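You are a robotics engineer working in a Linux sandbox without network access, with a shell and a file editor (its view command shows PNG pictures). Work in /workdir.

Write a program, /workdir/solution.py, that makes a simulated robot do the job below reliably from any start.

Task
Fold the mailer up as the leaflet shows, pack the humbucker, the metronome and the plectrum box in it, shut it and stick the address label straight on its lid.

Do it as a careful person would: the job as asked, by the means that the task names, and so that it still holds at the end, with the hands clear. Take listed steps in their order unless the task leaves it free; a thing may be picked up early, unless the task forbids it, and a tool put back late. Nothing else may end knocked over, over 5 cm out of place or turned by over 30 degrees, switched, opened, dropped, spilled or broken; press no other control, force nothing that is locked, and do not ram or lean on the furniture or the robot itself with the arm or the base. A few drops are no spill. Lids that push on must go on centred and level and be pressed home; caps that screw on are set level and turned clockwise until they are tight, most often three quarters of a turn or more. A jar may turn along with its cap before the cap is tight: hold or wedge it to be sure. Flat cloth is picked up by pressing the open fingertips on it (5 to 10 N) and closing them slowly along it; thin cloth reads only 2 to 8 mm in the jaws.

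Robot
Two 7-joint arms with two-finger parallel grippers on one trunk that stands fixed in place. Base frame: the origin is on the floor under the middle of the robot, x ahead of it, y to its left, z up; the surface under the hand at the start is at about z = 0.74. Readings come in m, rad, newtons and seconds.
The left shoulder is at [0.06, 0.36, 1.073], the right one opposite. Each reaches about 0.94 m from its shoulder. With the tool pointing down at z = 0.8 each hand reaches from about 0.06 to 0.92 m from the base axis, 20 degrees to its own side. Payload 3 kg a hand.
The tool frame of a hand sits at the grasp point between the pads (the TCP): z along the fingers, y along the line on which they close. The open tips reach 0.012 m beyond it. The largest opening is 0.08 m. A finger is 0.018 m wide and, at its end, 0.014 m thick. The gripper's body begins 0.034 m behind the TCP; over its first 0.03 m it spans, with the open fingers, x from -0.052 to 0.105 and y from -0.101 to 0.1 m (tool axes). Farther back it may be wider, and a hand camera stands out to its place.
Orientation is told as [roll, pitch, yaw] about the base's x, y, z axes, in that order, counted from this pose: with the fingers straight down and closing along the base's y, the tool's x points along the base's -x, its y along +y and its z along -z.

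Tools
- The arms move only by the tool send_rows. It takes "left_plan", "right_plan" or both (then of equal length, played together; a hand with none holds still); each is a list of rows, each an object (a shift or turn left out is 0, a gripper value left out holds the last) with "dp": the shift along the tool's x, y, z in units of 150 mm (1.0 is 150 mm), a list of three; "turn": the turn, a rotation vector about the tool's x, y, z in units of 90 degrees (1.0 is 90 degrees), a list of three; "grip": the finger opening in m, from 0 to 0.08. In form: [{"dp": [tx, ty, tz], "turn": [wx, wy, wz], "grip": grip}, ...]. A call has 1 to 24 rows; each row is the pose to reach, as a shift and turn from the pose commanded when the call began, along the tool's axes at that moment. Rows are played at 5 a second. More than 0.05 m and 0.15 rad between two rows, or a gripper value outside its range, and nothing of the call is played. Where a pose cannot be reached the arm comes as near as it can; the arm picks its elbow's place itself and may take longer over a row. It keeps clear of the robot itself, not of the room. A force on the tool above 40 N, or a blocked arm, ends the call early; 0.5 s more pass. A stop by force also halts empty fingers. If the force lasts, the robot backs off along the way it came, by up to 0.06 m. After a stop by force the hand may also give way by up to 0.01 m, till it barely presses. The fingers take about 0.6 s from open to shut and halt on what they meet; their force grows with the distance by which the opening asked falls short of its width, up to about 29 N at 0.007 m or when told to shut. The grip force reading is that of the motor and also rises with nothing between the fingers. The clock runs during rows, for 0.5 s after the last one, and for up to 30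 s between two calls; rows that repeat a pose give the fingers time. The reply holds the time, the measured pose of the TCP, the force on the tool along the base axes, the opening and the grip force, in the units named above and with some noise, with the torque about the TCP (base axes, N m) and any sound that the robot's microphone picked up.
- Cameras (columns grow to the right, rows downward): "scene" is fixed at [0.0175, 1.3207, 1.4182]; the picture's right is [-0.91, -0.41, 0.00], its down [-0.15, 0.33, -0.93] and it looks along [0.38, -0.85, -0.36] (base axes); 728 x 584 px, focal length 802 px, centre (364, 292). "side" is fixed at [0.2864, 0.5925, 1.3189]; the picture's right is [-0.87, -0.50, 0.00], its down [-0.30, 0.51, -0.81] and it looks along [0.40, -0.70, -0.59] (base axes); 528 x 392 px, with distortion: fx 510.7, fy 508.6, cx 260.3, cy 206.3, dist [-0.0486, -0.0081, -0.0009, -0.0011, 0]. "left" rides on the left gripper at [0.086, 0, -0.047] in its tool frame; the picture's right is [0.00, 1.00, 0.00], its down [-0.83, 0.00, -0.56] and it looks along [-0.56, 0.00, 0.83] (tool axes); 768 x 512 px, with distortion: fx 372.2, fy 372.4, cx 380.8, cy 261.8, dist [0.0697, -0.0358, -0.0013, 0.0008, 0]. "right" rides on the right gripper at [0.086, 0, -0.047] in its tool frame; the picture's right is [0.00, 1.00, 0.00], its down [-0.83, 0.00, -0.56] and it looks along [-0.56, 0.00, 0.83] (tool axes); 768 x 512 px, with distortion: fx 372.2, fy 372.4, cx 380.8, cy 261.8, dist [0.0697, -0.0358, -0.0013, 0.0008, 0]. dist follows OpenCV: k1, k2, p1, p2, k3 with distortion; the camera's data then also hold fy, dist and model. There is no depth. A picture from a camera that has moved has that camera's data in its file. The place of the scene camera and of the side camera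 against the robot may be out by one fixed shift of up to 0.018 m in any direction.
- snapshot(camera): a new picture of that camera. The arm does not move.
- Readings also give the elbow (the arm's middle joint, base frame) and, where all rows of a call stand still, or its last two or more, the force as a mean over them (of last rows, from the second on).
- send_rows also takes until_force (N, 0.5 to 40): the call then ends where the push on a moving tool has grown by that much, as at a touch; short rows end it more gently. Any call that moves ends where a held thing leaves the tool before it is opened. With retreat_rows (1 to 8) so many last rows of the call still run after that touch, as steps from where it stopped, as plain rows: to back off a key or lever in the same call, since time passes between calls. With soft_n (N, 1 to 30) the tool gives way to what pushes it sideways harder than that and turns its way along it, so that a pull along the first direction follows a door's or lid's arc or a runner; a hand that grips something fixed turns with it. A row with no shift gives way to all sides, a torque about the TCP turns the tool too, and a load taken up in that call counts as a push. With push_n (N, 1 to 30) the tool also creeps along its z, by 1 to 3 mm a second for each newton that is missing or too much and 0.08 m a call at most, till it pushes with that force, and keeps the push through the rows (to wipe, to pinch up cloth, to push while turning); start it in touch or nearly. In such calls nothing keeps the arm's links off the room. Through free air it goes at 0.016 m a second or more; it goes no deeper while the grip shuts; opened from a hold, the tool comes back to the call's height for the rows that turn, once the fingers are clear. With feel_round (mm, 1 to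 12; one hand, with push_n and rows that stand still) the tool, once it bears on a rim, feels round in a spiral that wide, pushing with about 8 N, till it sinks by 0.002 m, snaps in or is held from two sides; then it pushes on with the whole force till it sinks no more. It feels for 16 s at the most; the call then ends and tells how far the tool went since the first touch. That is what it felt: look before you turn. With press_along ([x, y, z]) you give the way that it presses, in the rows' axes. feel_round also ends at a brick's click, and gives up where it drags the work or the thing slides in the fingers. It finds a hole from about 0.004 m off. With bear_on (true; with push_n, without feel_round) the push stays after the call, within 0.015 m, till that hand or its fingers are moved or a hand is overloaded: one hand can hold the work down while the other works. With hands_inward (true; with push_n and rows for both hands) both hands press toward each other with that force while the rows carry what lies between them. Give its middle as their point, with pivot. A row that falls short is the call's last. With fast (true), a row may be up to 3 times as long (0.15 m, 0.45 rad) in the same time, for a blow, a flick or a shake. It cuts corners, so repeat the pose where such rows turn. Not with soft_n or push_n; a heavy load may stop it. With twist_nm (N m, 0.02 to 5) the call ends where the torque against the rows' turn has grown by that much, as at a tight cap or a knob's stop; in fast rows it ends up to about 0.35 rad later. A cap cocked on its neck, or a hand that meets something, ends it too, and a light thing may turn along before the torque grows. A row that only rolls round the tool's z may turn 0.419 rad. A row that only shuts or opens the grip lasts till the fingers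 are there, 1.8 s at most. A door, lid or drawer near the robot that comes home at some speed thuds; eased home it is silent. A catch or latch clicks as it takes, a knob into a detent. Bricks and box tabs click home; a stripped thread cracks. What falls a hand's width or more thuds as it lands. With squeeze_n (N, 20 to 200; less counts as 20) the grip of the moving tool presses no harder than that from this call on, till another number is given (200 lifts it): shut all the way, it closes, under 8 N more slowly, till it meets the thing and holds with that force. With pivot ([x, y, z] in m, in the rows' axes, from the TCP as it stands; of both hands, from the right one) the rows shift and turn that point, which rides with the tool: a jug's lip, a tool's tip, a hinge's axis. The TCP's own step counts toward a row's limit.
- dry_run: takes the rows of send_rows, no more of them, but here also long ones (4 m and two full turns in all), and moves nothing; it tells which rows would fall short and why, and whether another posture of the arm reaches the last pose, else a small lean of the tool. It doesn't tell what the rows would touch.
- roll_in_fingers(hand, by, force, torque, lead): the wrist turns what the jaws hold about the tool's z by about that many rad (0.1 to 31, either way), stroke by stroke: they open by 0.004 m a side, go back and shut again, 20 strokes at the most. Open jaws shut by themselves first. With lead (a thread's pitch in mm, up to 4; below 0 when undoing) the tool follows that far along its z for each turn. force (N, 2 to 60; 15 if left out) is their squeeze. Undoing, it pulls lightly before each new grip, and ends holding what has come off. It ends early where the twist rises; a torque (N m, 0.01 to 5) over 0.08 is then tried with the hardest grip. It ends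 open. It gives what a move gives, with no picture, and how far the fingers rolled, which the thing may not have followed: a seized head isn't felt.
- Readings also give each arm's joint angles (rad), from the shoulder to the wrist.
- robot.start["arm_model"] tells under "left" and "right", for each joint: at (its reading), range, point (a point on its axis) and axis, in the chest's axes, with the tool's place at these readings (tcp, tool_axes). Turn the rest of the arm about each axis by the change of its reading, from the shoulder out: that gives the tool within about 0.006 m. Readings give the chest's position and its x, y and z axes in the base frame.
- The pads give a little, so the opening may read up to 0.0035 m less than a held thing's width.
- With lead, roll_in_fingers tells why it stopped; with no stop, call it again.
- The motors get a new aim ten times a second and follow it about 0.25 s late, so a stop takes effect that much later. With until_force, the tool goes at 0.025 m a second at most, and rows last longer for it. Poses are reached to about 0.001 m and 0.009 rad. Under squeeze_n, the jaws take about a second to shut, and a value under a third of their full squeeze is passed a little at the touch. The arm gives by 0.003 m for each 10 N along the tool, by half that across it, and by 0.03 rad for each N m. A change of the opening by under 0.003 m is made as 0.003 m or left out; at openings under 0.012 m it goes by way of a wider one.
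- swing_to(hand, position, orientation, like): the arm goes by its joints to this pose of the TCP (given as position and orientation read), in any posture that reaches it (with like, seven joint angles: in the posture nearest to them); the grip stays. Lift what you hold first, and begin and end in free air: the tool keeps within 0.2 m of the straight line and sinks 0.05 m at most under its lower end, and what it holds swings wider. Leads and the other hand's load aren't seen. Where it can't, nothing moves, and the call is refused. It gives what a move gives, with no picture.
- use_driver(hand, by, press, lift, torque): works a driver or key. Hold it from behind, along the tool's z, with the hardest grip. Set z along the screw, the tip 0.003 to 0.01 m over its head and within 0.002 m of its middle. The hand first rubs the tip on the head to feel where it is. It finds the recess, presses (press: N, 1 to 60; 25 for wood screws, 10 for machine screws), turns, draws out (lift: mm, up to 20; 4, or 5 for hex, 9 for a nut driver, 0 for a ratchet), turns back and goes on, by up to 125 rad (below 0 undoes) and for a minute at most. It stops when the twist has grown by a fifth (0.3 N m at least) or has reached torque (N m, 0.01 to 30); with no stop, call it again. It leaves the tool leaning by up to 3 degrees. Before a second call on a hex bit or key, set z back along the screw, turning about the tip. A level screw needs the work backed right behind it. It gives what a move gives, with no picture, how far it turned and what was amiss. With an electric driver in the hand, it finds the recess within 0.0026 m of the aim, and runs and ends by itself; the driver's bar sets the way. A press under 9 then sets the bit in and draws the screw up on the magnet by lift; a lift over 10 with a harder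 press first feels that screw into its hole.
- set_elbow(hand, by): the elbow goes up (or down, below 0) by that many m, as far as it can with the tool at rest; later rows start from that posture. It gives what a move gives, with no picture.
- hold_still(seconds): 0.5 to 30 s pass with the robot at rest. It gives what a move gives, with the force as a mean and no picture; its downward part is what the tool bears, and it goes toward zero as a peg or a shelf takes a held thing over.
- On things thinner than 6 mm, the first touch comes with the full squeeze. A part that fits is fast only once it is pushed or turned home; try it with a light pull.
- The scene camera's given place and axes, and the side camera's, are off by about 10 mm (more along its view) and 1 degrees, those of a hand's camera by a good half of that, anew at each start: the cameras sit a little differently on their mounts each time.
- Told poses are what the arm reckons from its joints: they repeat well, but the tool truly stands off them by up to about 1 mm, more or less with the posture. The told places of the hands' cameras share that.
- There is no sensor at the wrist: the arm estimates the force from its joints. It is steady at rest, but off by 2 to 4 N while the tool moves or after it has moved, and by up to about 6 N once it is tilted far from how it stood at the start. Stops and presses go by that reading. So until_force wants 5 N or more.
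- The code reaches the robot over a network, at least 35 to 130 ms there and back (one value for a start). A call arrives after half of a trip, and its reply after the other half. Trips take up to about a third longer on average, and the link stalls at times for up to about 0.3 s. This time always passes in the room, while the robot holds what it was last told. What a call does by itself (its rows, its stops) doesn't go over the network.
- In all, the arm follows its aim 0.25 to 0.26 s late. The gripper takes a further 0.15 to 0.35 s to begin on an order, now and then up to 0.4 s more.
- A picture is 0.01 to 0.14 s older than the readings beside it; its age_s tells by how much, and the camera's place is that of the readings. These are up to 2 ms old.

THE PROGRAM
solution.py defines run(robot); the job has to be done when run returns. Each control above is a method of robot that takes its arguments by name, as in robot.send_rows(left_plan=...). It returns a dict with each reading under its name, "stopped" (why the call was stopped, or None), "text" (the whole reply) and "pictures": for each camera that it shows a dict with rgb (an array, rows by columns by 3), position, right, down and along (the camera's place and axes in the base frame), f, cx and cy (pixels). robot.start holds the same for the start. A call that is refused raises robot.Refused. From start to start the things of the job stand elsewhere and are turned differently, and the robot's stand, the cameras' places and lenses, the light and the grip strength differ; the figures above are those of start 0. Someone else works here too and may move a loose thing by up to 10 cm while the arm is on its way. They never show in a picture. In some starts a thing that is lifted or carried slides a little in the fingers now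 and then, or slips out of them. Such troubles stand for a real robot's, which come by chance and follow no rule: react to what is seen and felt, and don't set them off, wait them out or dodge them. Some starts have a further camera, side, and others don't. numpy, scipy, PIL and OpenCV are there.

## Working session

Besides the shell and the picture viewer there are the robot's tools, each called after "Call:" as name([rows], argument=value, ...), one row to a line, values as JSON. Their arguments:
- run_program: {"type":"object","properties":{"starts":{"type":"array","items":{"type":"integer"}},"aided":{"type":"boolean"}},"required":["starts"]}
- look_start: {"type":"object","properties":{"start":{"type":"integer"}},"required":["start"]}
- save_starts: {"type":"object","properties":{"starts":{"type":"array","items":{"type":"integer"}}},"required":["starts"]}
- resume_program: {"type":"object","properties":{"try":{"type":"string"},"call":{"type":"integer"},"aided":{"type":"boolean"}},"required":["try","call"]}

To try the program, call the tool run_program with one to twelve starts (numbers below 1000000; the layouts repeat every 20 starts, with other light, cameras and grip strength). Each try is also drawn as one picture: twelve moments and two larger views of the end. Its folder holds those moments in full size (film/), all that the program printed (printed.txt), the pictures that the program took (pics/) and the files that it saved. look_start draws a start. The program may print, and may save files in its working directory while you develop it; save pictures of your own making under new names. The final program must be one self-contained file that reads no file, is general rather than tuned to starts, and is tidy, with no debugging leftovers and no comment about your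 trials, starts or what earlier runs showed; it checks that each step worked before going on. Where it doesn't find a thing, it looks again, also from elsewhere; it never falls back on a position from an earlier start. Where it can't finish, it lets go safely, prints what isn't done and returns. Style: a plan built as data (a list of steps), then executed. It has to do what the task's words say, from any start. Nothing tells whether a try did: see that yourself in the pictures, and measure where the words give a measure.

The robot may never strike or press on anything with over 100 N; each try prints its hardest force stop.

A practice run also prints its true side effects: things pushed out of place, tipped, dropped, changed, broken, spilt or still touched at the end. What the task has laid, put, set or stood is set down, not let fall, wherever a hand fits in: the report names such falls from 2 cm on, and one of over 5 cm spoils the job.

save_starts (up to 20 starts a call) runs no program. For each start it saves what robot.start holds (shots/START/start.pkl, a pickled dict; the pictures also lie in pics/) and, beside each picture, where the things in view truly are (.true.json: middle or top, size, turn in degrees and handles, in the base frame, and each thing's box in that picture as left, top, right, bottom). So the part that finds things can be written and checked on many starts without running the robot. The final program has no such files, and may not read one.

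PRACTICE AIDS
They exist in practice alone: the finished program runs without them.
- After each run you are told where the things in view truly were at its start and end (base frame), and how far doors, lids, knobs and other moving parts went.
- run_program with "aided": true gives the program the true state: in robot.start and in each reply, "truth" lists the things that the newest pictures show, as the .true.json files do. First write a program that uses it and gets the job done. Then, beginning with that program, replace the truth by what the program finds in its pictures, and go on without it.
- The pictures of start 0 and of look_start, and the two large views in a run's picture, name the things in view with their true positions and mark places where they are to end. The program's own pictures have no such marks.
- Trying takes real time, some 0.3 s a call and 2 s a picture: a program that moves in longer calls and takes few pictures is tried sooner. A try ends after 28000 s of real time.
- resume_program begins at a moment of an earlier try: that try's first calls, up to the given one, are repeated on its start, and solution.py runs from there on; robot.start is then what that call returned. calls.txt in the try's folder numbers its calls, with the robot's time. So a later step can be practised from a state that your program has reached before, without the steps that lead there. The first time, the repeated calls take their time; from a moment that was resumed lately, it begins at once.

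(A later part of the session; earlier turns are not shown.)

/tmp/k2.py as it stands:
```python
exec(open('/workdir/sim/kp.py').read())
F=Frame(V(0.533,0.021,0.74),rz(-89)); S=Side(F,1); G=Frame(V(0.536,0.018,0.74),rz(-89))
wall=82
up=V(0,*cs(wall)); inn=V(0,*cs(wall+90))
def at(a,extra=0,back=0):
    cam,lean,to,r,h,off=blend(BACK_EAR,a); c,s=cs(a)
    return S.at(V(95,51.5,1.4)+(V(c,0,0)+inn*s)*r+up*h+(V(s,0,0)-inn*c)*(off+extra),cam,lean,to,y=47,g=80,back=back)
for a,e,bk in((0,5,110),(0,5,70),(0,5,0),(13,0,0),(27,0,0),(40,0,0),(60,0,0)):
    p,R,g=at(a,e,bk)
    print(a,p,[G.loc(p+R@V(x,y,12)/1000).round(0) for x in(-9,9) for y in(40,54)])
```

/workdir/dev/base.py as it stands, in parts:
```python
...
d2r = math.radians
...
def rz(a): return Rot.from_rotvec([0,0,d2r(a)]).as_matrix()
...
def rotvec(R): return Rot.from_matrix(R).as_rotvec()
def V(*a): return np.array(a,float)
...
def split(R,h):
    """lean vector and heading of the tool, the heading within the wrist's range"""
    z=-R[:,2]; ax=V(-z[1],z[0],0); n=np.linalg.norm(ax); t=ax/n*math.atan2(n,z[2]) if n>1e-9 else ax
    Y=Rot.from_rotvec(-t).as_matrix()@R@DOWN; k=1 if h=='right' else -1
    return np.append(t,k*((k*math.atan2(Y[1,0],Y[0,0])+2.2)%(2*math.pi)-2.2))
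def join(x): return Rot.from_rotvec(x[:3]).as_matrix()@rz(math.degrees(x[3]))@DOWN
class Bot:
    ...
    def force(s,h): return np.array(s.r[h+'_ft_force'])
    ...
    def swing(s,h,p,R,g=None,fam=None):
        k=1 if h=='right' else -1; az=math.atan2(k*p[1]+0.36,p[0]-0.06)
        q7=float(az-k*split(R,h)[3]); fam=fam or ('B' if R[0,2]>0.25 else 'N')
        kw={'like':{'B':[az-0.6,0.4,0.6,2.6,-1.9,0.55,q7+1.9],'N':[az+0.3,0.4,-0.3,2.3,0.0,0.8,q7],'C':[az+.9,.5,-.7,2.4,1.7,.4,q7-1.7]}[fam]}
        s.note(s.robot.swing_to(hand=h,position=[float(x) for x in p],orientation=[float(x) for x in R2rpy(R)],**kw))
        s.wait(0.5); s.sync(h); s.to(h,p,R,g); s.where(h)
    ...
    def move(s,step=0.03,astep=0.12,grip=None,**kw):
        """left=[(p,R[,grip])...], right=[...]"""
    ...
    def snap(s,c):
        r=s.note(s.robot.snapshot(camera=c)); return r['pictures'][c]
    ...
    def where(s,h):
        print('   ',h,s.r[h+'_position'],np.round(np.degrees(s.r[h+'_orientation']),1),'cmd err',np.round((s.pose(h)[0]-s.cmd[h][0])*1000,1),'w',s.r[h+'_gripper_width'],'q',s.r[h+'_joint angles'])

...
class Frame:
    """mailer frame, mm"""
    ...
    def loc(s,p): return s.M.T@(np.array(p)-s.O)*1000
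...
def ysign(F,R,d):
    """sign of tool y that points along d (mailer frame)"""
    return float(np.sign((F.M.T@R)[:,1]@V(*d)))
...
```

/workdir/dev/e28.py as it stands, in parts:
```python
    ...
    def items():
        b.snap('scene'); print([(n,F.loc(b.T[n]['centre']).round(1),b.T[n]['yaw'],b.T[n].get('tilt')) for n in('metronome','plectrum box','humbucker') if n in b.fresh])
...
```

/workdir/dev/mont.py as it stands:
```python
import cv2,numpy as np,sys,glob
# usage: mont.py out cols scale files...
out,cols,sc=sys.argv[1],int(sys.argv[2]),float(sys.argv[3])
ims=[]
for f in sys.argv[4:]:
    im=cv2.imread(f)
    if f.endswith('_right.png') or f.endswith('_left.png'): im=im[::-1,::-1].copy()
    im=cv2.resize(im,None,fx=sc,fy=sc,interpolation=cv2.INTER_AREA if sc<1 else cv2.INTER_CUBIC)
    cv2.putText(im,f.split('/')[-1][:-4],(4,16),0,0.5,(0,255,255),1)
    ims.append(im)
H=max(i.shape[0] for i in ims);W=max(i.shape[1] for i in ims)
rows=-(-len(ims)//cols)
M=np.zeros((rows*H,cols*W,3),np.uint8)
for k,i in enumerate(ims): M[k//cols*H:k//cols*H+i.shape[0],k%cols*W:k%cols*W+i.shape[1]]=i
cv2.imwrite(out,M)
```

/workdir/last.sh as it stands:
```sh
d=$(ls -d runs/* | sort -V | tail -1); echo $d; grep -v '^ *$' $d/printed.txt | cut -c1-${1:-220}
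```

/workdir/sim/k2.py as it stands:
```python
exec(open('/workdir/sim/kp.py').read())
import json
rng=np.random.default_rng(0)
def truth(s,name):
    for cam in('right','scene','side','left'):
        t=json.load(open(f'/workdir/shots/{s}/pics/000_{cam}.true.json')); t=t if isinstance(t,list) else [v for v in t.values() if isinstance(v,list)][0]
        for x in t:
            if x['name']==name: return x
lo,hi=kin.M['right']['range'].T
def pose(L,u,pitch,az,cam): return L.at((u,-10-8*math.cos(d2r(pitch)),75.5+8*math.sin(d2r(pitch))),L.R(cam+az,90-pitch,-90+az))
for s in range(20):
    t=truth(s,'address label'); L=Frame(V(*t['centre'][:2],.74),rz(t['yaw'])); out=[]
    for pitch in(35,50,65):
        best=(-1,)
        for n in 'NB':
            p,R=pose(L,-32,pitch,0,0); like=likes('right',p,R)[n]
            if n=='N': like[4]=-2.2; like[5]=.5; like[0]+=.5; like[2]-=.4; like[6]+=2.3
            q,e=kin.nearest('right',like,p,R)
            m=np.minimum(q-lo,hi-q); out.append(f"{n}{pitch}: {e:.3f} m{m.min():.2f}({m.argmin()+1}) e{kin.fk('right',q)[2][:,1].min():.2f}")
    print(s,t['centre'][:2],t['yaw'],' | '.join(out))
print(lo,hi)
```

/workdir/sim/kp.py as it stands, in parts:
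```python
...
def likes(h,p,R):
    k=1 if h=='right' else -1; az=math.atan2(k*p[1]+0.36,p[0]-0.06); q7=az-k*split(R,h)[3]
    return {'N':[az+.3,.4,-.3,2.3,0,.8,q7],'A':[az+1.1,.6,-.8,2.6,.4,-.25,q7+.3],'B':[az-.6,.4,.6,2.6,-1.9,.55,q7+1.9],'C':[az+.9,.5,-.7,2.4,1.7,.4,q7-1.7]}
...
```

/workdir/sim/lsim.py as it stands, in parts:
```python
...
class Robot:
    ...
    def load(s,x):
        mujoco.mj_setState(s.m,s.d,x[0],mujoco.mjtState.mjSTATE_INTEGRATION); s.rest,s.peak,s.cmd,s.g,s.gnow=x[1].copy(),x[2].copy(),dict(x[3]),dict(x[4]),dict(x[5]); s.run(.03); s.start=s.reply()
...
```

View /workdir/v/a.png

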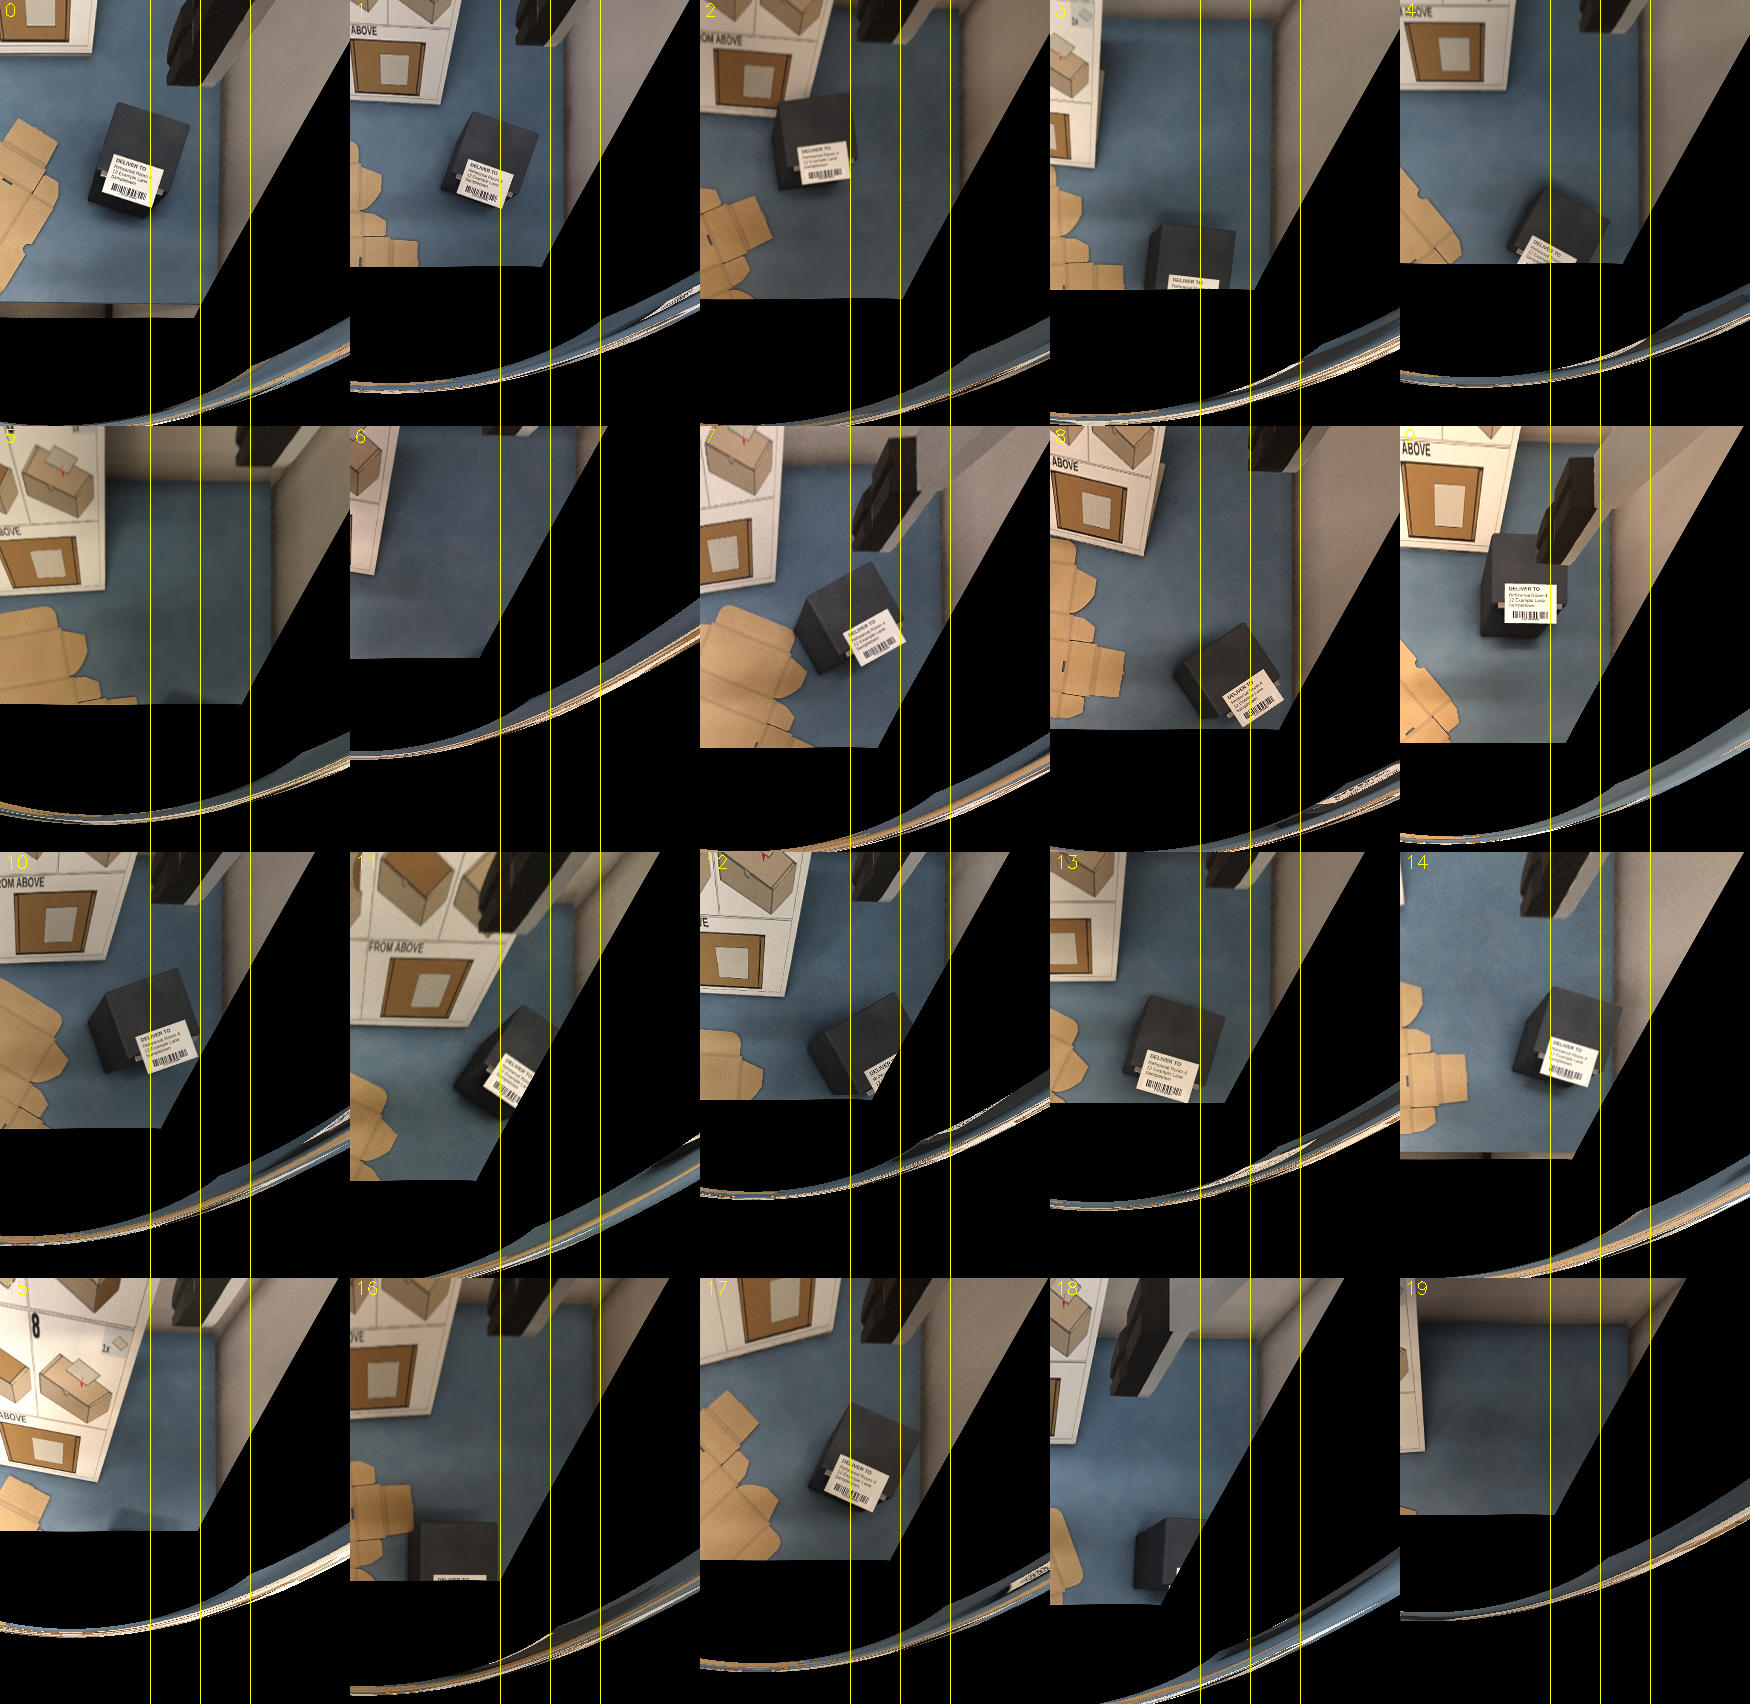

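```bash
cd /workdir; cat > sim/k3.py <<'E'
exec(open('/workdir/sim/k2.py').read().split("def pose")[0])
from scipy.optimize import least_squares
WALL=[.535,.525,.62,.545,.58,.64,.555,.585,.585,.52,.54,.545,.58,.54,.53,.535,.585,.595,.515,.555]
def tool(L,phi,psi,u=-32,r=9,flip=1):
    a=V(0,math.cos(d2r(phi)),-math.sin(d2r(phi))); e=V(1,0,0); z=a*math.cos(d2r(psi))+e*math.sin(d2r(psi)); x=flip*(e*math.cos(d2r(psi))-a*math.sin(d2r(psi)))
    R=L.M@np.array([x,np.cross(z,x),z]).T
    return L.at(V(u,-10,76)-a*r,R)
def posture(h,p,R,seed,wall):
    def res(q):
        P,Q,J,_=kin.fk(h,q)
        return np.r_[(P-p)*300,rotvec(Q@R.T)*100,np.maximum(.35-np.minimum(q-lo,hi-q),0)*2,np.maximum(-wall+.13-J[3:,1],0)*20,(q-seed)*.05]
    r=least_squares(res,np.clip(seed,lo+.01,hi-.01),bounds=(lo,hi),max_nfev=40); q=r.x
    return q,r.cost,np.minimum(q-lo,hi-q).min(),wall+kin.fk(h,q)[2][3:,1].min()
if __name__=='__main__':
  for s in map(int,sys.argv[1:]):
    t=truth(s,'address label'); L=Frame(V(*t['centre'][:2],.74),rz(t['yaw'])); print(s,t['centre'][:2],t['yaw'])
    for phi in(45,60,72):
        out=[]
        for psi in(0,15,30,45):
            best=None
            for flip in(1,-1):
                p,R=tool(L,phi,psi,flip=flip)
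                for n,like in likes('right',p,R).items():
                    like=np.array(like); like[6]=(like[6]+3.9)%(2*math.pi)-3.9
                    q,c,m,w=posture('right',p,R,like,WALL[s])
                    if best is None or c<best[0]: best=(c,m,w,flip,n,q)
            out.append(f"psi{psi}: c{best[0]:.2f} m{best[1]:.2f} w{best[2]:.2f} f{best[3]}{best[4]} q5={best[5][4]:.1f}")
        print('  ',phi,' | '.join(out))
E
time python3 sim/k3.py 5 6 7 8 12 10 19 18 2 9
```

```text
5 [0.362, -0.435] -105.0
   45 psi0: c4.18 m0.00 w0.25 f-1B q5=-2.9 | psi15: c0.14 m0.10 w0.29 f-1C q5=2.6 | psi30: c0.01 m0.30 w0.31 f-1C q5=2.5 | psi45: c0.09 m0.14 w0.29 f-1B q5=-1.5
   60 psi0: c0.14 m0.10 w0.25 f-1C q5=2.6 | psi15: c0.05 m0.20 w0.28 f-1C q5=2.5 | psi30: c0.00 m0.33 w0.31 f1C q5=2.5 | psi45: c0.07 m0.17 w0.28 f-1B q5=-1.4
   72 psi0: c0.02 m0.26 w0.25 f-1C q5=2.5 | psi15: c0.00 m0.33 w0.28 f-1C q5=2.5 | psi30: c0.06 m0.18 w0.30 f1C q5=2.5 | psi45: c0.04 m0.21 w0.27 f1B q5=-1.2
6 [0.483, -0.409] -61.0
   45 psi0: c0.02 m0.27 w0.13 f-1C q5=2.2 | psi15: c0.10 m0.19 w0.15 f-1C q5=2.7 | psi30: c1.92 m0.00 w0.18 f-1C q5=2.9 | psi45: c0.06 m0.22 w0.21 f1N q5=-2.5
   60 psi0: c0.00 m0.34 w0.14 f-1C q5=2.0 | psi15: c0.00 m0.34 w0.17 f-1C q5=2.5 | psi30: c0.02 m0.28 w0.13 f-1B q5=-2.6 | psi45: c0.00 m0.33 w0.22 f-1C q5=2.5
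   72 psi0: c0.00 m0.33 w0.15 f-1C q5=1.5 | psi15: c0.00 m0.42 w0.18 f-1C q5=2.2 | psi30: c0.00 m0.34 w0.16 f1B q5=-2.2 | psi45: c0.00 m0.41 w0.23 f-1C q5=2.4
7 [0.581, -0.386] -61.0
   45 psi0: c0.00 m0.52 w0.18 f-1C q5=2.2 | psi15: c0.02 m0.25 w0.21 f-1C q5=2.6 | psi30: c0.14 m0.09 w0.13 f-1B q5=-2.8 | psi45: c0.00 m0.39 w0.17 f-1B q5=-2.5
   60 psi0: c0.00 m0.58 w0.19 f-1C q5=1.8 | psi15: c0.00 m0.58 w0.22 f-1C q5=2.3 | psi30: c0.00 m0.51 w0.15 f-1B q5=-2.3 | psi45: c0.00 m0.50 w0.18 f-1B q5=-2.2
   72 psi0: c0.00 m0.47 w0.20 f1C q5=1.4 | psi15: c0.00 m0.61 w0.23 f-1C q5=1.7 | psi30: c0.00 m0.58 w0.17 f1B q5=-1.9 | psi45: c0.00 m0.54 w0.19 f1B q5=-1.9
8 [0.493, -0.454] -56.0
   45 psi0: c0.14 m0.31 w0.10 f-1C q5=2.0 | psi15: c0.01 m0.30 w0.13 f1C q5=2.4 | psi30: c0.88 m0.00 w0.15 f-1C q5=2.9 | psi45: c0.29 m0.01 w0.18 f-1B q5=-2.9
   60 psi0: c0.03 m0.36 w0.12 f-1C q5=1.7 | psi15: c0.00 m0.38 w0.14 f-1C q5=2.4 | psi30: c0.03 m0.26 w0.17 f-1C q5=2.6 | psi45: c0.04 m0.25 w0.19 f-1B q5=-2.6
   72 psi0: c0.00 m0.36 w0.13 f-1C q5=1.3 | psi15: c0.00 m0.43 w0.16 f-1C q5=2.1 | psi30: c0.00 m0.39 w0.14 f-1B q5=-2.4 | psi45: c0.00 m0.35 w0.20 f-1C q5=2.5
12 [0.587, -0.417] -60.0
   45 psi0: c0.00 m0.54 w0.14 f-1C q5=2.1 | psi15: c0.00 m0.32 w0.17 f-1C q5=2.5 | psi30: c0.16 m0.07 w0.20 f-1C q5=2.8 | psi45: c0.01 m0.28 w0.18 f1B q5=-2.6
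   60 psi0: c0.00 m0.60 w0.16 f-1C q5=1.8 | psi15: c0.00 m0.62 w0.18 f-1C q5=2.2 | psi30: c0.00 m0.42 w0.13 f-1B q5=-2.4 | psi45: c0.00 m0.51 w0.16 f-1B q5=-2.3
   72 psi0: c0.00 m0.40 w0.17 f1C q5=1.4 | psi15: c0.00 m0.62 w0.19 f-1C q5=1.7 | psi30: c0.00 m0.60 w0.14 f1B q5=-2.0 | psi45: c0.00 m0.55 w0.16 f1B q5=-2.0
10 [0.629, -0.36] -70.0
   45 psi0: c0.00 m0.47 w0.18 f-1C q5=2.4 | psi15: c0.01 m0.29 w0.21 f-1C q5=2.6 | psi30: c0.00 m0.42 w0.13 f-1B q5=-2.4 | psi45: c0.00 m0.63 w0.15 f1B q5=-2.2
   60 psi0: c0.00 m0.73 w0.19 f-1C q5=1.9 | psi15: c0.00 m0.72 w0.21 f-1C q5=2.1 | psi30: c0.00 m0.70 w0.13 f1B q5=-2.0 | psi45: c0.00 m0.69 w0.15 f1B q5=-1.9
   72 psi0: c0.00 m0.74 w0.19 f1C q5=1.3 | psi15: c0.00 m0.53 w0.22 f-1A q5=0.2 | psi30: c0.00 m0.53 w0.25 f1A q5=0.3 | psi45: c0.00 m0.62 w0.27 f1A q5=0.3
19 [0.371, -0.398] -79.0
   45 psi0: c0.91 m0.00 w0.09 f-1C q5=2.9 | psi15: c12.40 m0.00 w0.21 f-1B q5=-2.9 | psi30: c0.17 m0.08 w0.23 f-1C q5=2.6 | psi45: c0.01 m0.28 w0.25 f-1C q5=2.5
   60 psi0: c0.16 m0.09 w0.17 f-1C q5=2.6 | psi15: c0.19 m0.06 w0.20 f-1C q5=2.6 | psi30: c0.07 m0.17 w0.23 f-1C q5=2.6 | psi45: c0.00 m0.33 w0.26 f-1C q5=2.5
   72 psi0: c0.03 m0.24 w0.18 f-1C q5=2.5 | psi15: c0.04 m0.22 w0.21 f-1C q5=2.5 | psi30: c0.01 m0.28 w0.24 f-1C q5=2.5 | psi45: c0.03 m0.24 w0.26 f1C q5=2.5
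18 [0.423, -0.335] -93.0
   45 psi0: c0.19 m0.11 w0.22 f-1C q5=2.7 | psi15: c0.01 m0.29 w0.25 f-1C q5=2.5 | psi30: c0.00 m0.35 w0.27 f1C q5=2.3 | psi45: c0.00 m0.31 w0.19 f1B q5=-1.5
   60 psi0: c0.01 m0.28 w0.13 f-1B q5=-2.5 | psi15: c0.00 m0.35 w0.24 f-1C q5=2.3 | psi30: c0.03 m0.23 w0.18 f-1B q5=-1.5 | psi45: c0.00 m0.34 w0.19 f1B q5=-1.3
   72 psi0: c0.00 m0.35 w0.21 f-1C q5=2.1 | psi15: c0.01 m0.27 w0.24 f-1C q5=2.4 | psi30: c0.01 m0.28 w0.15 f-1B q5=-1.3 | psi45: c0.00 m0.39 w0.18 f-1B q5=-1.2
2 [0.676, -0.323] -82.0
   45 psi0: c0.00 m0.36 w0.32 f-1C q5=2.5 | psi15: c0.00 m0.53 w0.22 f1B q5=-2.3 | psi30: c0.00 m0.81 w0.23 f1B q5=-2.1 | psi45: c0.00 m0.89 w0.26 f1B q5=-1.8
   60 psi0: c0.00 m0.68 w0.32 f1C q5=1.8 | psi15: c0.00 m0.36 w0.35 f-1A q5=0.2 | psi30: c0.00 m0.59 w0.38 f1A q5=0.3 | psi45: c0.00 m0.58 w0.40 f1A q5=0.2
   72 psi0: c0.00 m0.71 w0.30 f-1N q5=0.3 | psi15: c0.00 m0.74 w0.35 f1A q5=0.3 | psi30: c0.00 m0.85 w0.38 f1A q5=0.2 | psi45: c0.00 m0.66 w0.40 f1A q5=0.1
9 [0.631, -0.321] -90.0
   45 psi0: c0.00 m0.35 w0.23 f-1C q5=2.5 | psi15: c0.00 m0.67 w0.13 f-1B q5=-2.2 | psi30: c0.00 m0.74 w0.14 f1B q5=-1.9 | psi45: c0.00 m0.84 w0.19 f-1B q5=-1.7
   60 psi0: c0.00 m0.74 w0.23 f-1C q5=1.9 | psi15: c0.00 m0.44 w0.26 f1A q5=0.2 | psi30: c0.00 m0.67 w0.29 f1A q5=0.2 | psi45: c0.00 m0.61 w0.31 f1A q5=0.1
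   72 psi0: c0.00 m0.64 w0.21 f1N q5=0.2 | psi15: c0.00 m0.70 w0.26 f1A q5=0.2 | psi30: c0.00 m0.77 w0.29 f1A q5=0.2 | psi45: c0.00 m0.72 w0.31 f1A q5=0.1
real	0m43.060s
user	0m43.086s
sys	0m0.076s
```

```bash
cd /workdir; cat > dev/e37.py <<'E'
def label_pose(L,v,z,lean,g=None,u=0,back=0,y=0):
    p=L.at((u,v,z),L.R(0,lean,-90),(0,y,12+back))
    return p if g is None else p+(g/1000,)
def run_(robot):
    b=Bot(robot); b.lenient=1
    F=Frame(V(.537,.083,.74),rz(-90)); G=[F]
    def say(tag,cams=('right',)):
        for c in cams: b.snap(c)
        t=b.T['address label']; print(tag,G[0].loc(t['centre']).round(1),t['yaw'],t['tilt'],t['foot_top_z'],b.r['right_gripper_width'],(G[0].M.T@b.force('right')).round(1),(G[0].M.T@b.force('left')).round(1),b.T['mailer']['centre'])
    def lay(h,g=None,back=0,dv=0): return label_pose(F,-15+dv,55.6+h,55,g,-14,back,y=0 if not g else ysign(F,F.R(0,55,-90),(0,0,-1))*g/2)
    def press(u,v,z): return F.at((u,v,55.6+5+z),F.R(135,35,135))+(0,)
    b.move(left=[F.at((-200,80,160),F.R(160,30,160))+(0,)]); b.swing('left',*press(-90,90,80),fam='C')
    b.move(left=[press(-14,24,30),press(-14,24,8)]); say('above'); b.where('left')
    b.move(left=[press(-14,24,-3)],step=0.002); say('pressed',('right','side')); b.where('left')
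    b.move(right=[lay(13,8)]*3); say('open')
    for dv in(-4,-8,-14,-25,-50):
        b.move(right=[lay(13,8,dv=dv)],step=0.003); say(f'back {dv}')
    b.move(right=[lay(80,8,dv=-60)]); say('end',('right','side'))
    b.move(left=[press(-14,24,30),press(-120,80,90)]); say('free',('right','side'))
E
cat dev/base.py dev/steps.py dev/e37.py > solution.py
```

```text
(no output)
```

Call:
resume_program(try="057_start1", call=420, aided=true)

```text
start 1: the program ran to its end; ended at 661 s after 27 calls; force stops 0; side effects: none; picture: runs/058_start1/film.png
truly, at the start (base frame, m): mailer middle [0.521, -0.018, 0.741], turned -91.0 degrees; humbucker middle [0.586, 0.333, 0.75], turned 125.0 degrees; mailer inside top [0.525, -0.018, 0.743], turned -91.0 degrees; metronome middle [0.635, 0.217, 0.749], turned 26.0 degrees; plectrum box middle [0.737, 0.342, 0.749], turned 141.0 degrees; address label middle [0.647, -0.33, 0.816], turned -109.0 degrees; power lead middle [0.575, 0.472, 0.742]; power plug middle [0.687, 0.451, 0.745], turned 90.0 degrees; power plug middle [0.687, 0.493, 0.745], turned 90.0 degrees; patch lead middle [0.573, 0.558, 0.743]; patch plug middle [0.694, 0.537, 0.746], turned 90.0 degrees; mailer right back ear middle [0.594, -0.137, 0.741], turned to 0.0 degrees (shut 90.0, open 0.0); mailer right wall top middle [0.517, -0.172, 0.741], turned to 0.0 degrees (shut 90.0, open 0.0); mailer right inner wall middle [0.516, -0.201, 0.741], turned to 0.0 degrees (shut 90.0, open 0.0); mailer right lid wing middle [0.673, -0.128, 0.741], turned to 0.0 degrees (shut 90.0, open 0.0); patch plug middle [0.694, 0.579, 0.746], turned 90.0 degrees
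truly, at the end (base frame, m): mailer middle [0.537, 0.082, 0.741], turned -90.0 degrees; address label middle [0.538, 0.066, 0.794], turned -91.0 degrees; mailer front wall middle [0.485, 0.082, 0.768], turned to 89.3 degrees (shut 90.0, open 0.0); mailer tuck flap middle [0.488, 0.082, 0.767], turned to 88.0 degrees (shut 90.0, open 0.0); mailer lid middle [0.538, 0.082, 0.792], turned to 91.5 degrees (shut 90.0, open 0.0); mailer left wall top middle [0.537, 0.178, 0.794], turned to 94.3 degrees (shut 90.0, open 0.0); mailer left lid wing middle [0.538, 0.17, 0.773], turned to 88.8 degrees (shut 90.0, open 0.0); mailer left outer wall middle [0.537, 0.181, 0.768], turned to 89.5 degrees (shut 90.0, open 0.0); mailer left inner wall middle [0.537, 0.174, 0.768], turned to 85.0 degrees (shut 90.0, open 0.0); mailer right wall top middle [0.537, -0.013, 0.795], turned to 87.1 degrees (shut 90.0, open 0.0); mailer right inner wall middle [0.537, -0.009, 0.769], turned to 92.1 degrees (shut 90.0, open 0.0); mailer back wall middle [0.588, 0.083, 0.768], turned to 90.9 degrees (shut 90.0, open 0.0); mailer right outer wall middle [0.537, -0.016, 0.768], turned to 89.5 degrees (shut 90.0, open 0.0); power plug middle [0.687, 0.451, 0.745], turned 90.0 degrees; power lead middle [0.575, 0.472, 0.742]; power plug middle [0.687, 0.493, 0.745], turned 90.0 degrees
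truly, parts that move: mailer right back ear turns from 90 (shut) to 0 (open) degrees: 0 at the start, 0 to 0 on the way, 0 at the end; mailer right wall top turns from 90 (shut) to 0 (open) degrees: 0 at the start, 0 to 87.1 on the way, 87.1 at the end; mailer right inner wall turns from 90 (shut) to 0 (open) degrees: 0 at the start, 0 to 92.1 on the way, 92.1 at the end; mailer right lid wing turns from 90 (shut) to 0 (open) degrees: 0 at the start, 0 to 88.7 on the way, 88.7 at the end; mailer left wall top turns from 90 (shut) to 0 (open) degrees: 94.9 at the start, 94.3 to 94.9 on the way, 94.3 at the end; mailer lid turns from 90 (shut) to 0 (open) degrees: 88.7 at the start, 88.7 to 91.5 on the way, 91.5 at the end; mailer left lid wing turns from 90 (shut) to 0 (open) degrees: 88.5 at the start, 88.5 to 88.8 on the way, 88.8 at the end; mailer left outer wall turns from 90 (shut) to 0 (open) degrees: 89.5 at the start, 89.5 to 89.5 on the way, 89.5 at the end
```

```bash
cd /workdir; ./last.sh 300; d=$(ls -d runs/* | sort -V | tail -1); python3 dev/mont.py v/a.png 4 0.6 $(ls $d/pics/*.png | grep -v scene)
```

```text
runs/058_start1
    left [0.6318, 0.1776, 0.8904] [   0.1  -35.  -135. ] cmd err [-0.1 -0.3 -0. ] w 0.0 q [0.581, 0.649, -0.499, 1.689, 0.77, 1.4, -2.594]
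above [17.  2. 65.] -91.0 12 [0.796, 0.815] 0.0002 [ 2.2 -1.5  0.5] [ 0.8 -1.6  1.7] [0.537, 0.083, 0.741]
    left [0.5662, 0.1019, 0.8176] [   0.1  -35.  -135. ] cmd err [ 0.3  0.  -0.8] w 0.0 q [0.707, 0.653, -0.419, 1.881, 0.88, 1.173, -2.604]
pressed [17.  3. 65.] -89.0 22 [0.795, 0.814] 0.0002 [ 1.5  1.2 -1.1] [-0.  -3.8 11.1] [0.537, 0.083, 0.741]
    left [0.5659, 0.1019, 0.8108] [   0.2  -35.  -135.1] cmd err [0.  0.  3.4] w 0.0 q [0.7, 0.665, -0.41, 1.88, 0.887, 1.162, -2.613]
open [17.  3. 65.] -89.0 21 [0.794, 0.816] 0.0084 [ 1.4 -1.4 -1.4] [-0.1 -3.3 10.5] [0.537, 0.083, 0.741]
back -4 [17.  2. 64.] -90.0 17 [0.794, 0.813] 0.0084 [ 2.5 -1.5 -0.6] [ 0.1 -3.  10.5] [0.537, 0.083, 0.741]
back -8 [17.  2. 62.] -90.0 13 [0.794, 0.811] 0.0084 [ 1.6 -0.8 -0.8] [ 0.2 -2.7 10.1] [0.537, 0.083, 0.741]
back -14 [17.  1. 54.] -91.0 2 [0.793, 0.796] 0.0084 [ 1.  -1.3 -0.2] [ 0.1 -2.9 10.3] [0.537, 0.082, 0.741]
back -25 [17.  1. 54.] -91.0 2 [0.793, 0.796] 0.0084 [ 0.6 -1.8  0.2] [ 0.1 -2.9 10.5] [0.537, 0.082, 0.741]
back -50 [17.  1. 54.] -91.0 2 [0.793, 0.796] 0.0084 [ 1.6 -0.9 -0.1] [ 0.2 -3.  10.3] [0.537, 0.082, 0.741]
end [17.  1. 54.] -91.0 2 [0.793, 0.796] 0.0084 [1.3 0.4 1. ] [ 0.1 -2.9 10.4] [0.537, 0.082, 0.741]
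free [17.  1. 54.] -91.0 2 [0.793, 0.796] 0.0084 [ 1.7 -0.5  0.9] [-1.1  0.3  1.3] [0.537, 0.082, 0.741]
```

View /workdir/v/a.png

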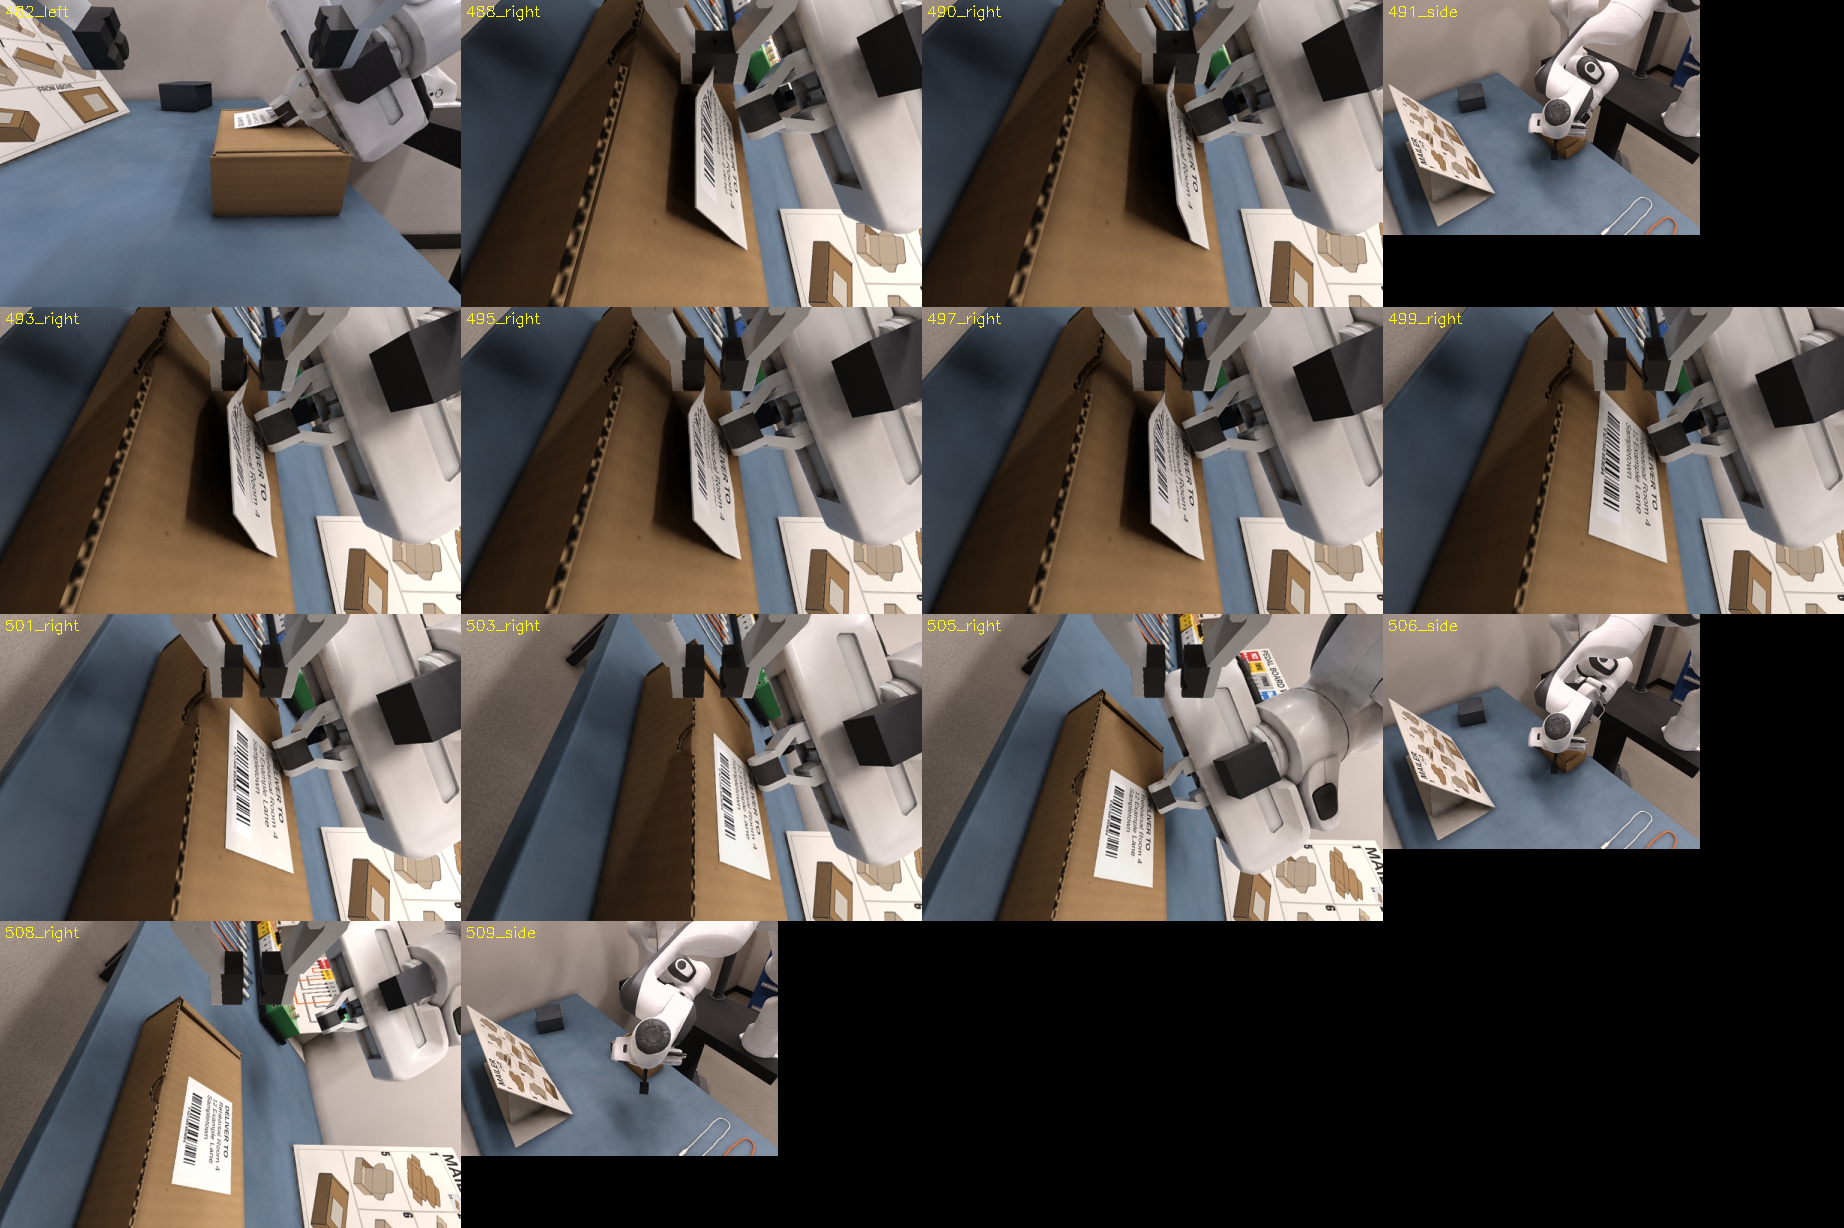

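```bash
cd /workdir; python3 - <<'E'
import json,pickle,numpy as np
from scipy.spatial.transform import Rotation as Rot
np.set_printoptions(precision=3,suppress=True,linewidth=200)
D=np.diag([-1.,1,-1])
def truth(s):
    T={}
    for cam in('right','scene','side','left'):
        t=json.load(open(f'/workdir/shots/{s}/pics/000_{cam}.true.json')); t=t if isinstance(t,list) else [v for v in t.values() if isinstance(v,list)][0]
        for x in t: T[x['name']]=x
    return T
for s in range(20):
    st=pickle.load(open(f'shots/{s}/start.pkl','rb')); T=truth(s); o=f'{s:2d} '
    for h in('left',):
        c=st['pictures'][h]; R=Rot.from_euler('xyz',st[h+'_orientation']).as_matrix()@D
        o+=f"{c['rgb'].shape[:2]} f{c['f']:.0f}/{st['pictures']['right']['f']:.0f} {(R.T@(np.array(c['position'])-st[h+'_position'])*1000).round(0)} {(R.T@c['along']).round(2)} d{c.get('dist',[0])[0]} "
    o+=f"| M {T['mailer']['centre']} {T['mailer']['yaw']:.0f} | "+' '.join(f"{n[0]}{T[n]['centre'][:2]}" if n in T else n[0]+'?' for n in('humbucker','metronome','plectrum box'))+f" lead {T.get('power lead',{}).get('centre')}"
    print(o)
print(st['pictures']['left'].keys(), st['pictures']['left'].get('model'),st.keys())
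E
```

```text
 0 (512, 768) f372/372 [ 86.  -0. -48.] [-0.56 -0.    0.83] d0.0697 | M [0.604, -0.069, 0.741] -31 | h[0.671, 0.274] m[0.529, 0.202] p[0.819, 0.191] lead None
 1 (512, 768) f372/372 [ 86.  -0. -48.] [-0.56  0.    0.83] d0.0697 | M [0.521, -0.018, 0.741] -91 | h[0.586, 0.333] m[0.635, 0.217] p[0.737, 0.342] lead [0.575, 0.472, 0.742]
 2 (512, 768) f372/372 [ 86.  -0. -48.] [-0.56  0.    0.83] d0.0697 | M [0.535, -0.042, 0.741] 113 | h[0.409, 0.287] m[0.547, 0.25] p[0.701, 0.053] lead [0.475, 0.372, 0.742]
 3 (512, 768) f372/372 [ 86.   0. -48.] [-0.56 -0.    0.83] d0.0697 | M [0.458, -0.036, 0.741] -88 | h[0.415, 0.229] m[0.59, 0.279] p[0.542, 0.18] lead [0.425, 0.472, 0.742]
 4 (512, 768) f372/372 [ 85.  -0. -47.] [-0.56  0.    0.83] d0.0697 | M [0.597, -0.07, 0.741] 40 | h[0.501, 0.316] m[0.687, 0.213] p[0.584, 0.261] lead [0.525, 0.422, 0.742]
 5 (512, 768) f372/372 [ 86.  -0. -48.] [-0.56  0.    0.83] d0.0697 | M [0.435, -0.168, 0.741] -80 | h[0.404, 0.271] m[0.59, 0.141] p[0.439, 0.181] lead None
 6 (512, 768) f372/372 [ 86.  -0. -48.] [-0.56  0.    0.83] d0.0697 | M [0.57, 0.076, 0.741] 58 | h[0.419, 0.393] m[0.507, 0.34] p[0.61, 0.375] lead [0.475, 0.472, 0.742]
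 7 (512, 768) f372/372 [ 86.   0. -48.] [-0.56 -0.    0.83] d0.0697 | M [0.446, -0.117, 0.741] -113 | h[0.549, 0.197] m[0.435, 0.356] p[0.611, 0.312] lead [0.425, 0.422, 0.742]
 8 (512, 768) f372/372 [ 85.  -0. -48.] [-0.56  0.    0.83] d0.0697 | M [0.582, -0.035, 0.741] -98 | h[0.574, 0.282] m[0.74, 0.198] p[0.475, 0.195] lead [0.525, 0.422, 0.742]
 9 (512, 768) f372/372 [ 86.  -0. -48.] [-0.56  0.    0.83] d0.0697 | M [0.509, -0.061, 0.741] 40 | h[0.526, 0.279] m[0.417, 0.269] p[0.742, 0.317] lead None
10 (512, 768) f372/372 [ 86.  -0. -48.] [-0.56 -0.    0.83] d0.0697 | M [0.551, -0.023, 0.741] -122 | h[0.472, 0.196] m[0.501, 0.335] p[0.65, 0.274] lead None
11 (512, 768) f372/372 [ 86.  -0. -48.] [-0.56  0.    0.83] d0.0697 | M [0.375, 0.01, 0.741] -116 | h[0.59, 0.361] m[0.535, 0.266] p[0.439, 0.265] lead None
12 (512, 768) f372/372 [ 86.  -0. -48.] [-0.56 -0.    0.83] d0.0697 | M [0.44, -0.079, 0.741] -95 | h[0.542, 0.253] m[0.426, 0.338] p[0.648, 0.252] lead None
13 (512, 768) f372/372 [ 86.  -0. -48.] [-0.56 -0.    0.83] d0.0697 | M [0.514, 0.023, 0.741] -116 | h[0.411, 0.292] m[0.52, 0.319] p[0.693, 0.203] lead None
14 (512, 768) f372/372 [ 86.   0. -48.] [-0.56 -0.    0.83] d0.0697 | M [0.583, -0.029, 0.741] -86 | h[0.738, 0.331] m[0.613, 0.271] p[0.704, 0.207] lead None
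15 (512, 768) f372/372 [ 86.  -0. -48.] [-0.56  0.    0.83] d0.0697 | M [0.452, -0.063, 0.741] 152 | h[0.451, 0.24] m[0.569, 0.291] p[0.353, 0.323] lead None
16 (512, 768) f372/372 [ 86.  -0. -48.] [-0.56  0.    0.83] d0.0697 | M [0.567, -0.014, 0.741] 96 | h[0.402, 0.231] m[0.55, 0.338] p[0.652, 0.234] lead None
17 (512, 768) f372/372 [ 86.   0. -48.] [-0.56 -0.    0.83] d0.0697 | M [0.646, -0.034, 0.741] 134 | h[0.68, 0.312] m[0.712, 0.18] p[0.616, 0.187] lead [0.575, 0.472, 0.742]
18 (512, 768) f372/372 [ 86.  -0. -48.] [-0.56 -0.    0.83] d0.0697 | M [0.435, 0.085, 0.741] -160 | h[0.349, 0.23] m[0.416, 0.315] p[0.304, 0.37] lead [0.375, 0.472, 0.742]
19 (512, 768) f372/372 [ 86.  -0. -48.] [-0.56 -0.    0.83] d0.0697 | M [0.393, -0.012, 0.741] -85 | h[0.394, 0.328] m[0.555, 0.19] p[0.558, 0.278] lead [0.375, 0.472, 0.742]
dict_keys(['position', 'right', 'down', 'along', 'f', 'cx', 'cy', 'fy', 'dist', 'model', 'age_s', 'rgb']) radial dict_keys(['stopped', 'text', 'time', 'left_position', 'left_orientation', 'left_ft_force', 'left_ft_torque', 'left_gripper_width', 'left_gripper_force', 'left_joint angles', 'left_elbow', 'right_position', 'right_orientation', 'right_ft_force', 'right_ft_torque', 'right_gripper_width', 'right_gripper_force', 'right_joint angles', 'right_elbow', 'chest position', 'chest axes', 'pictures', 'arm_model'])
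```

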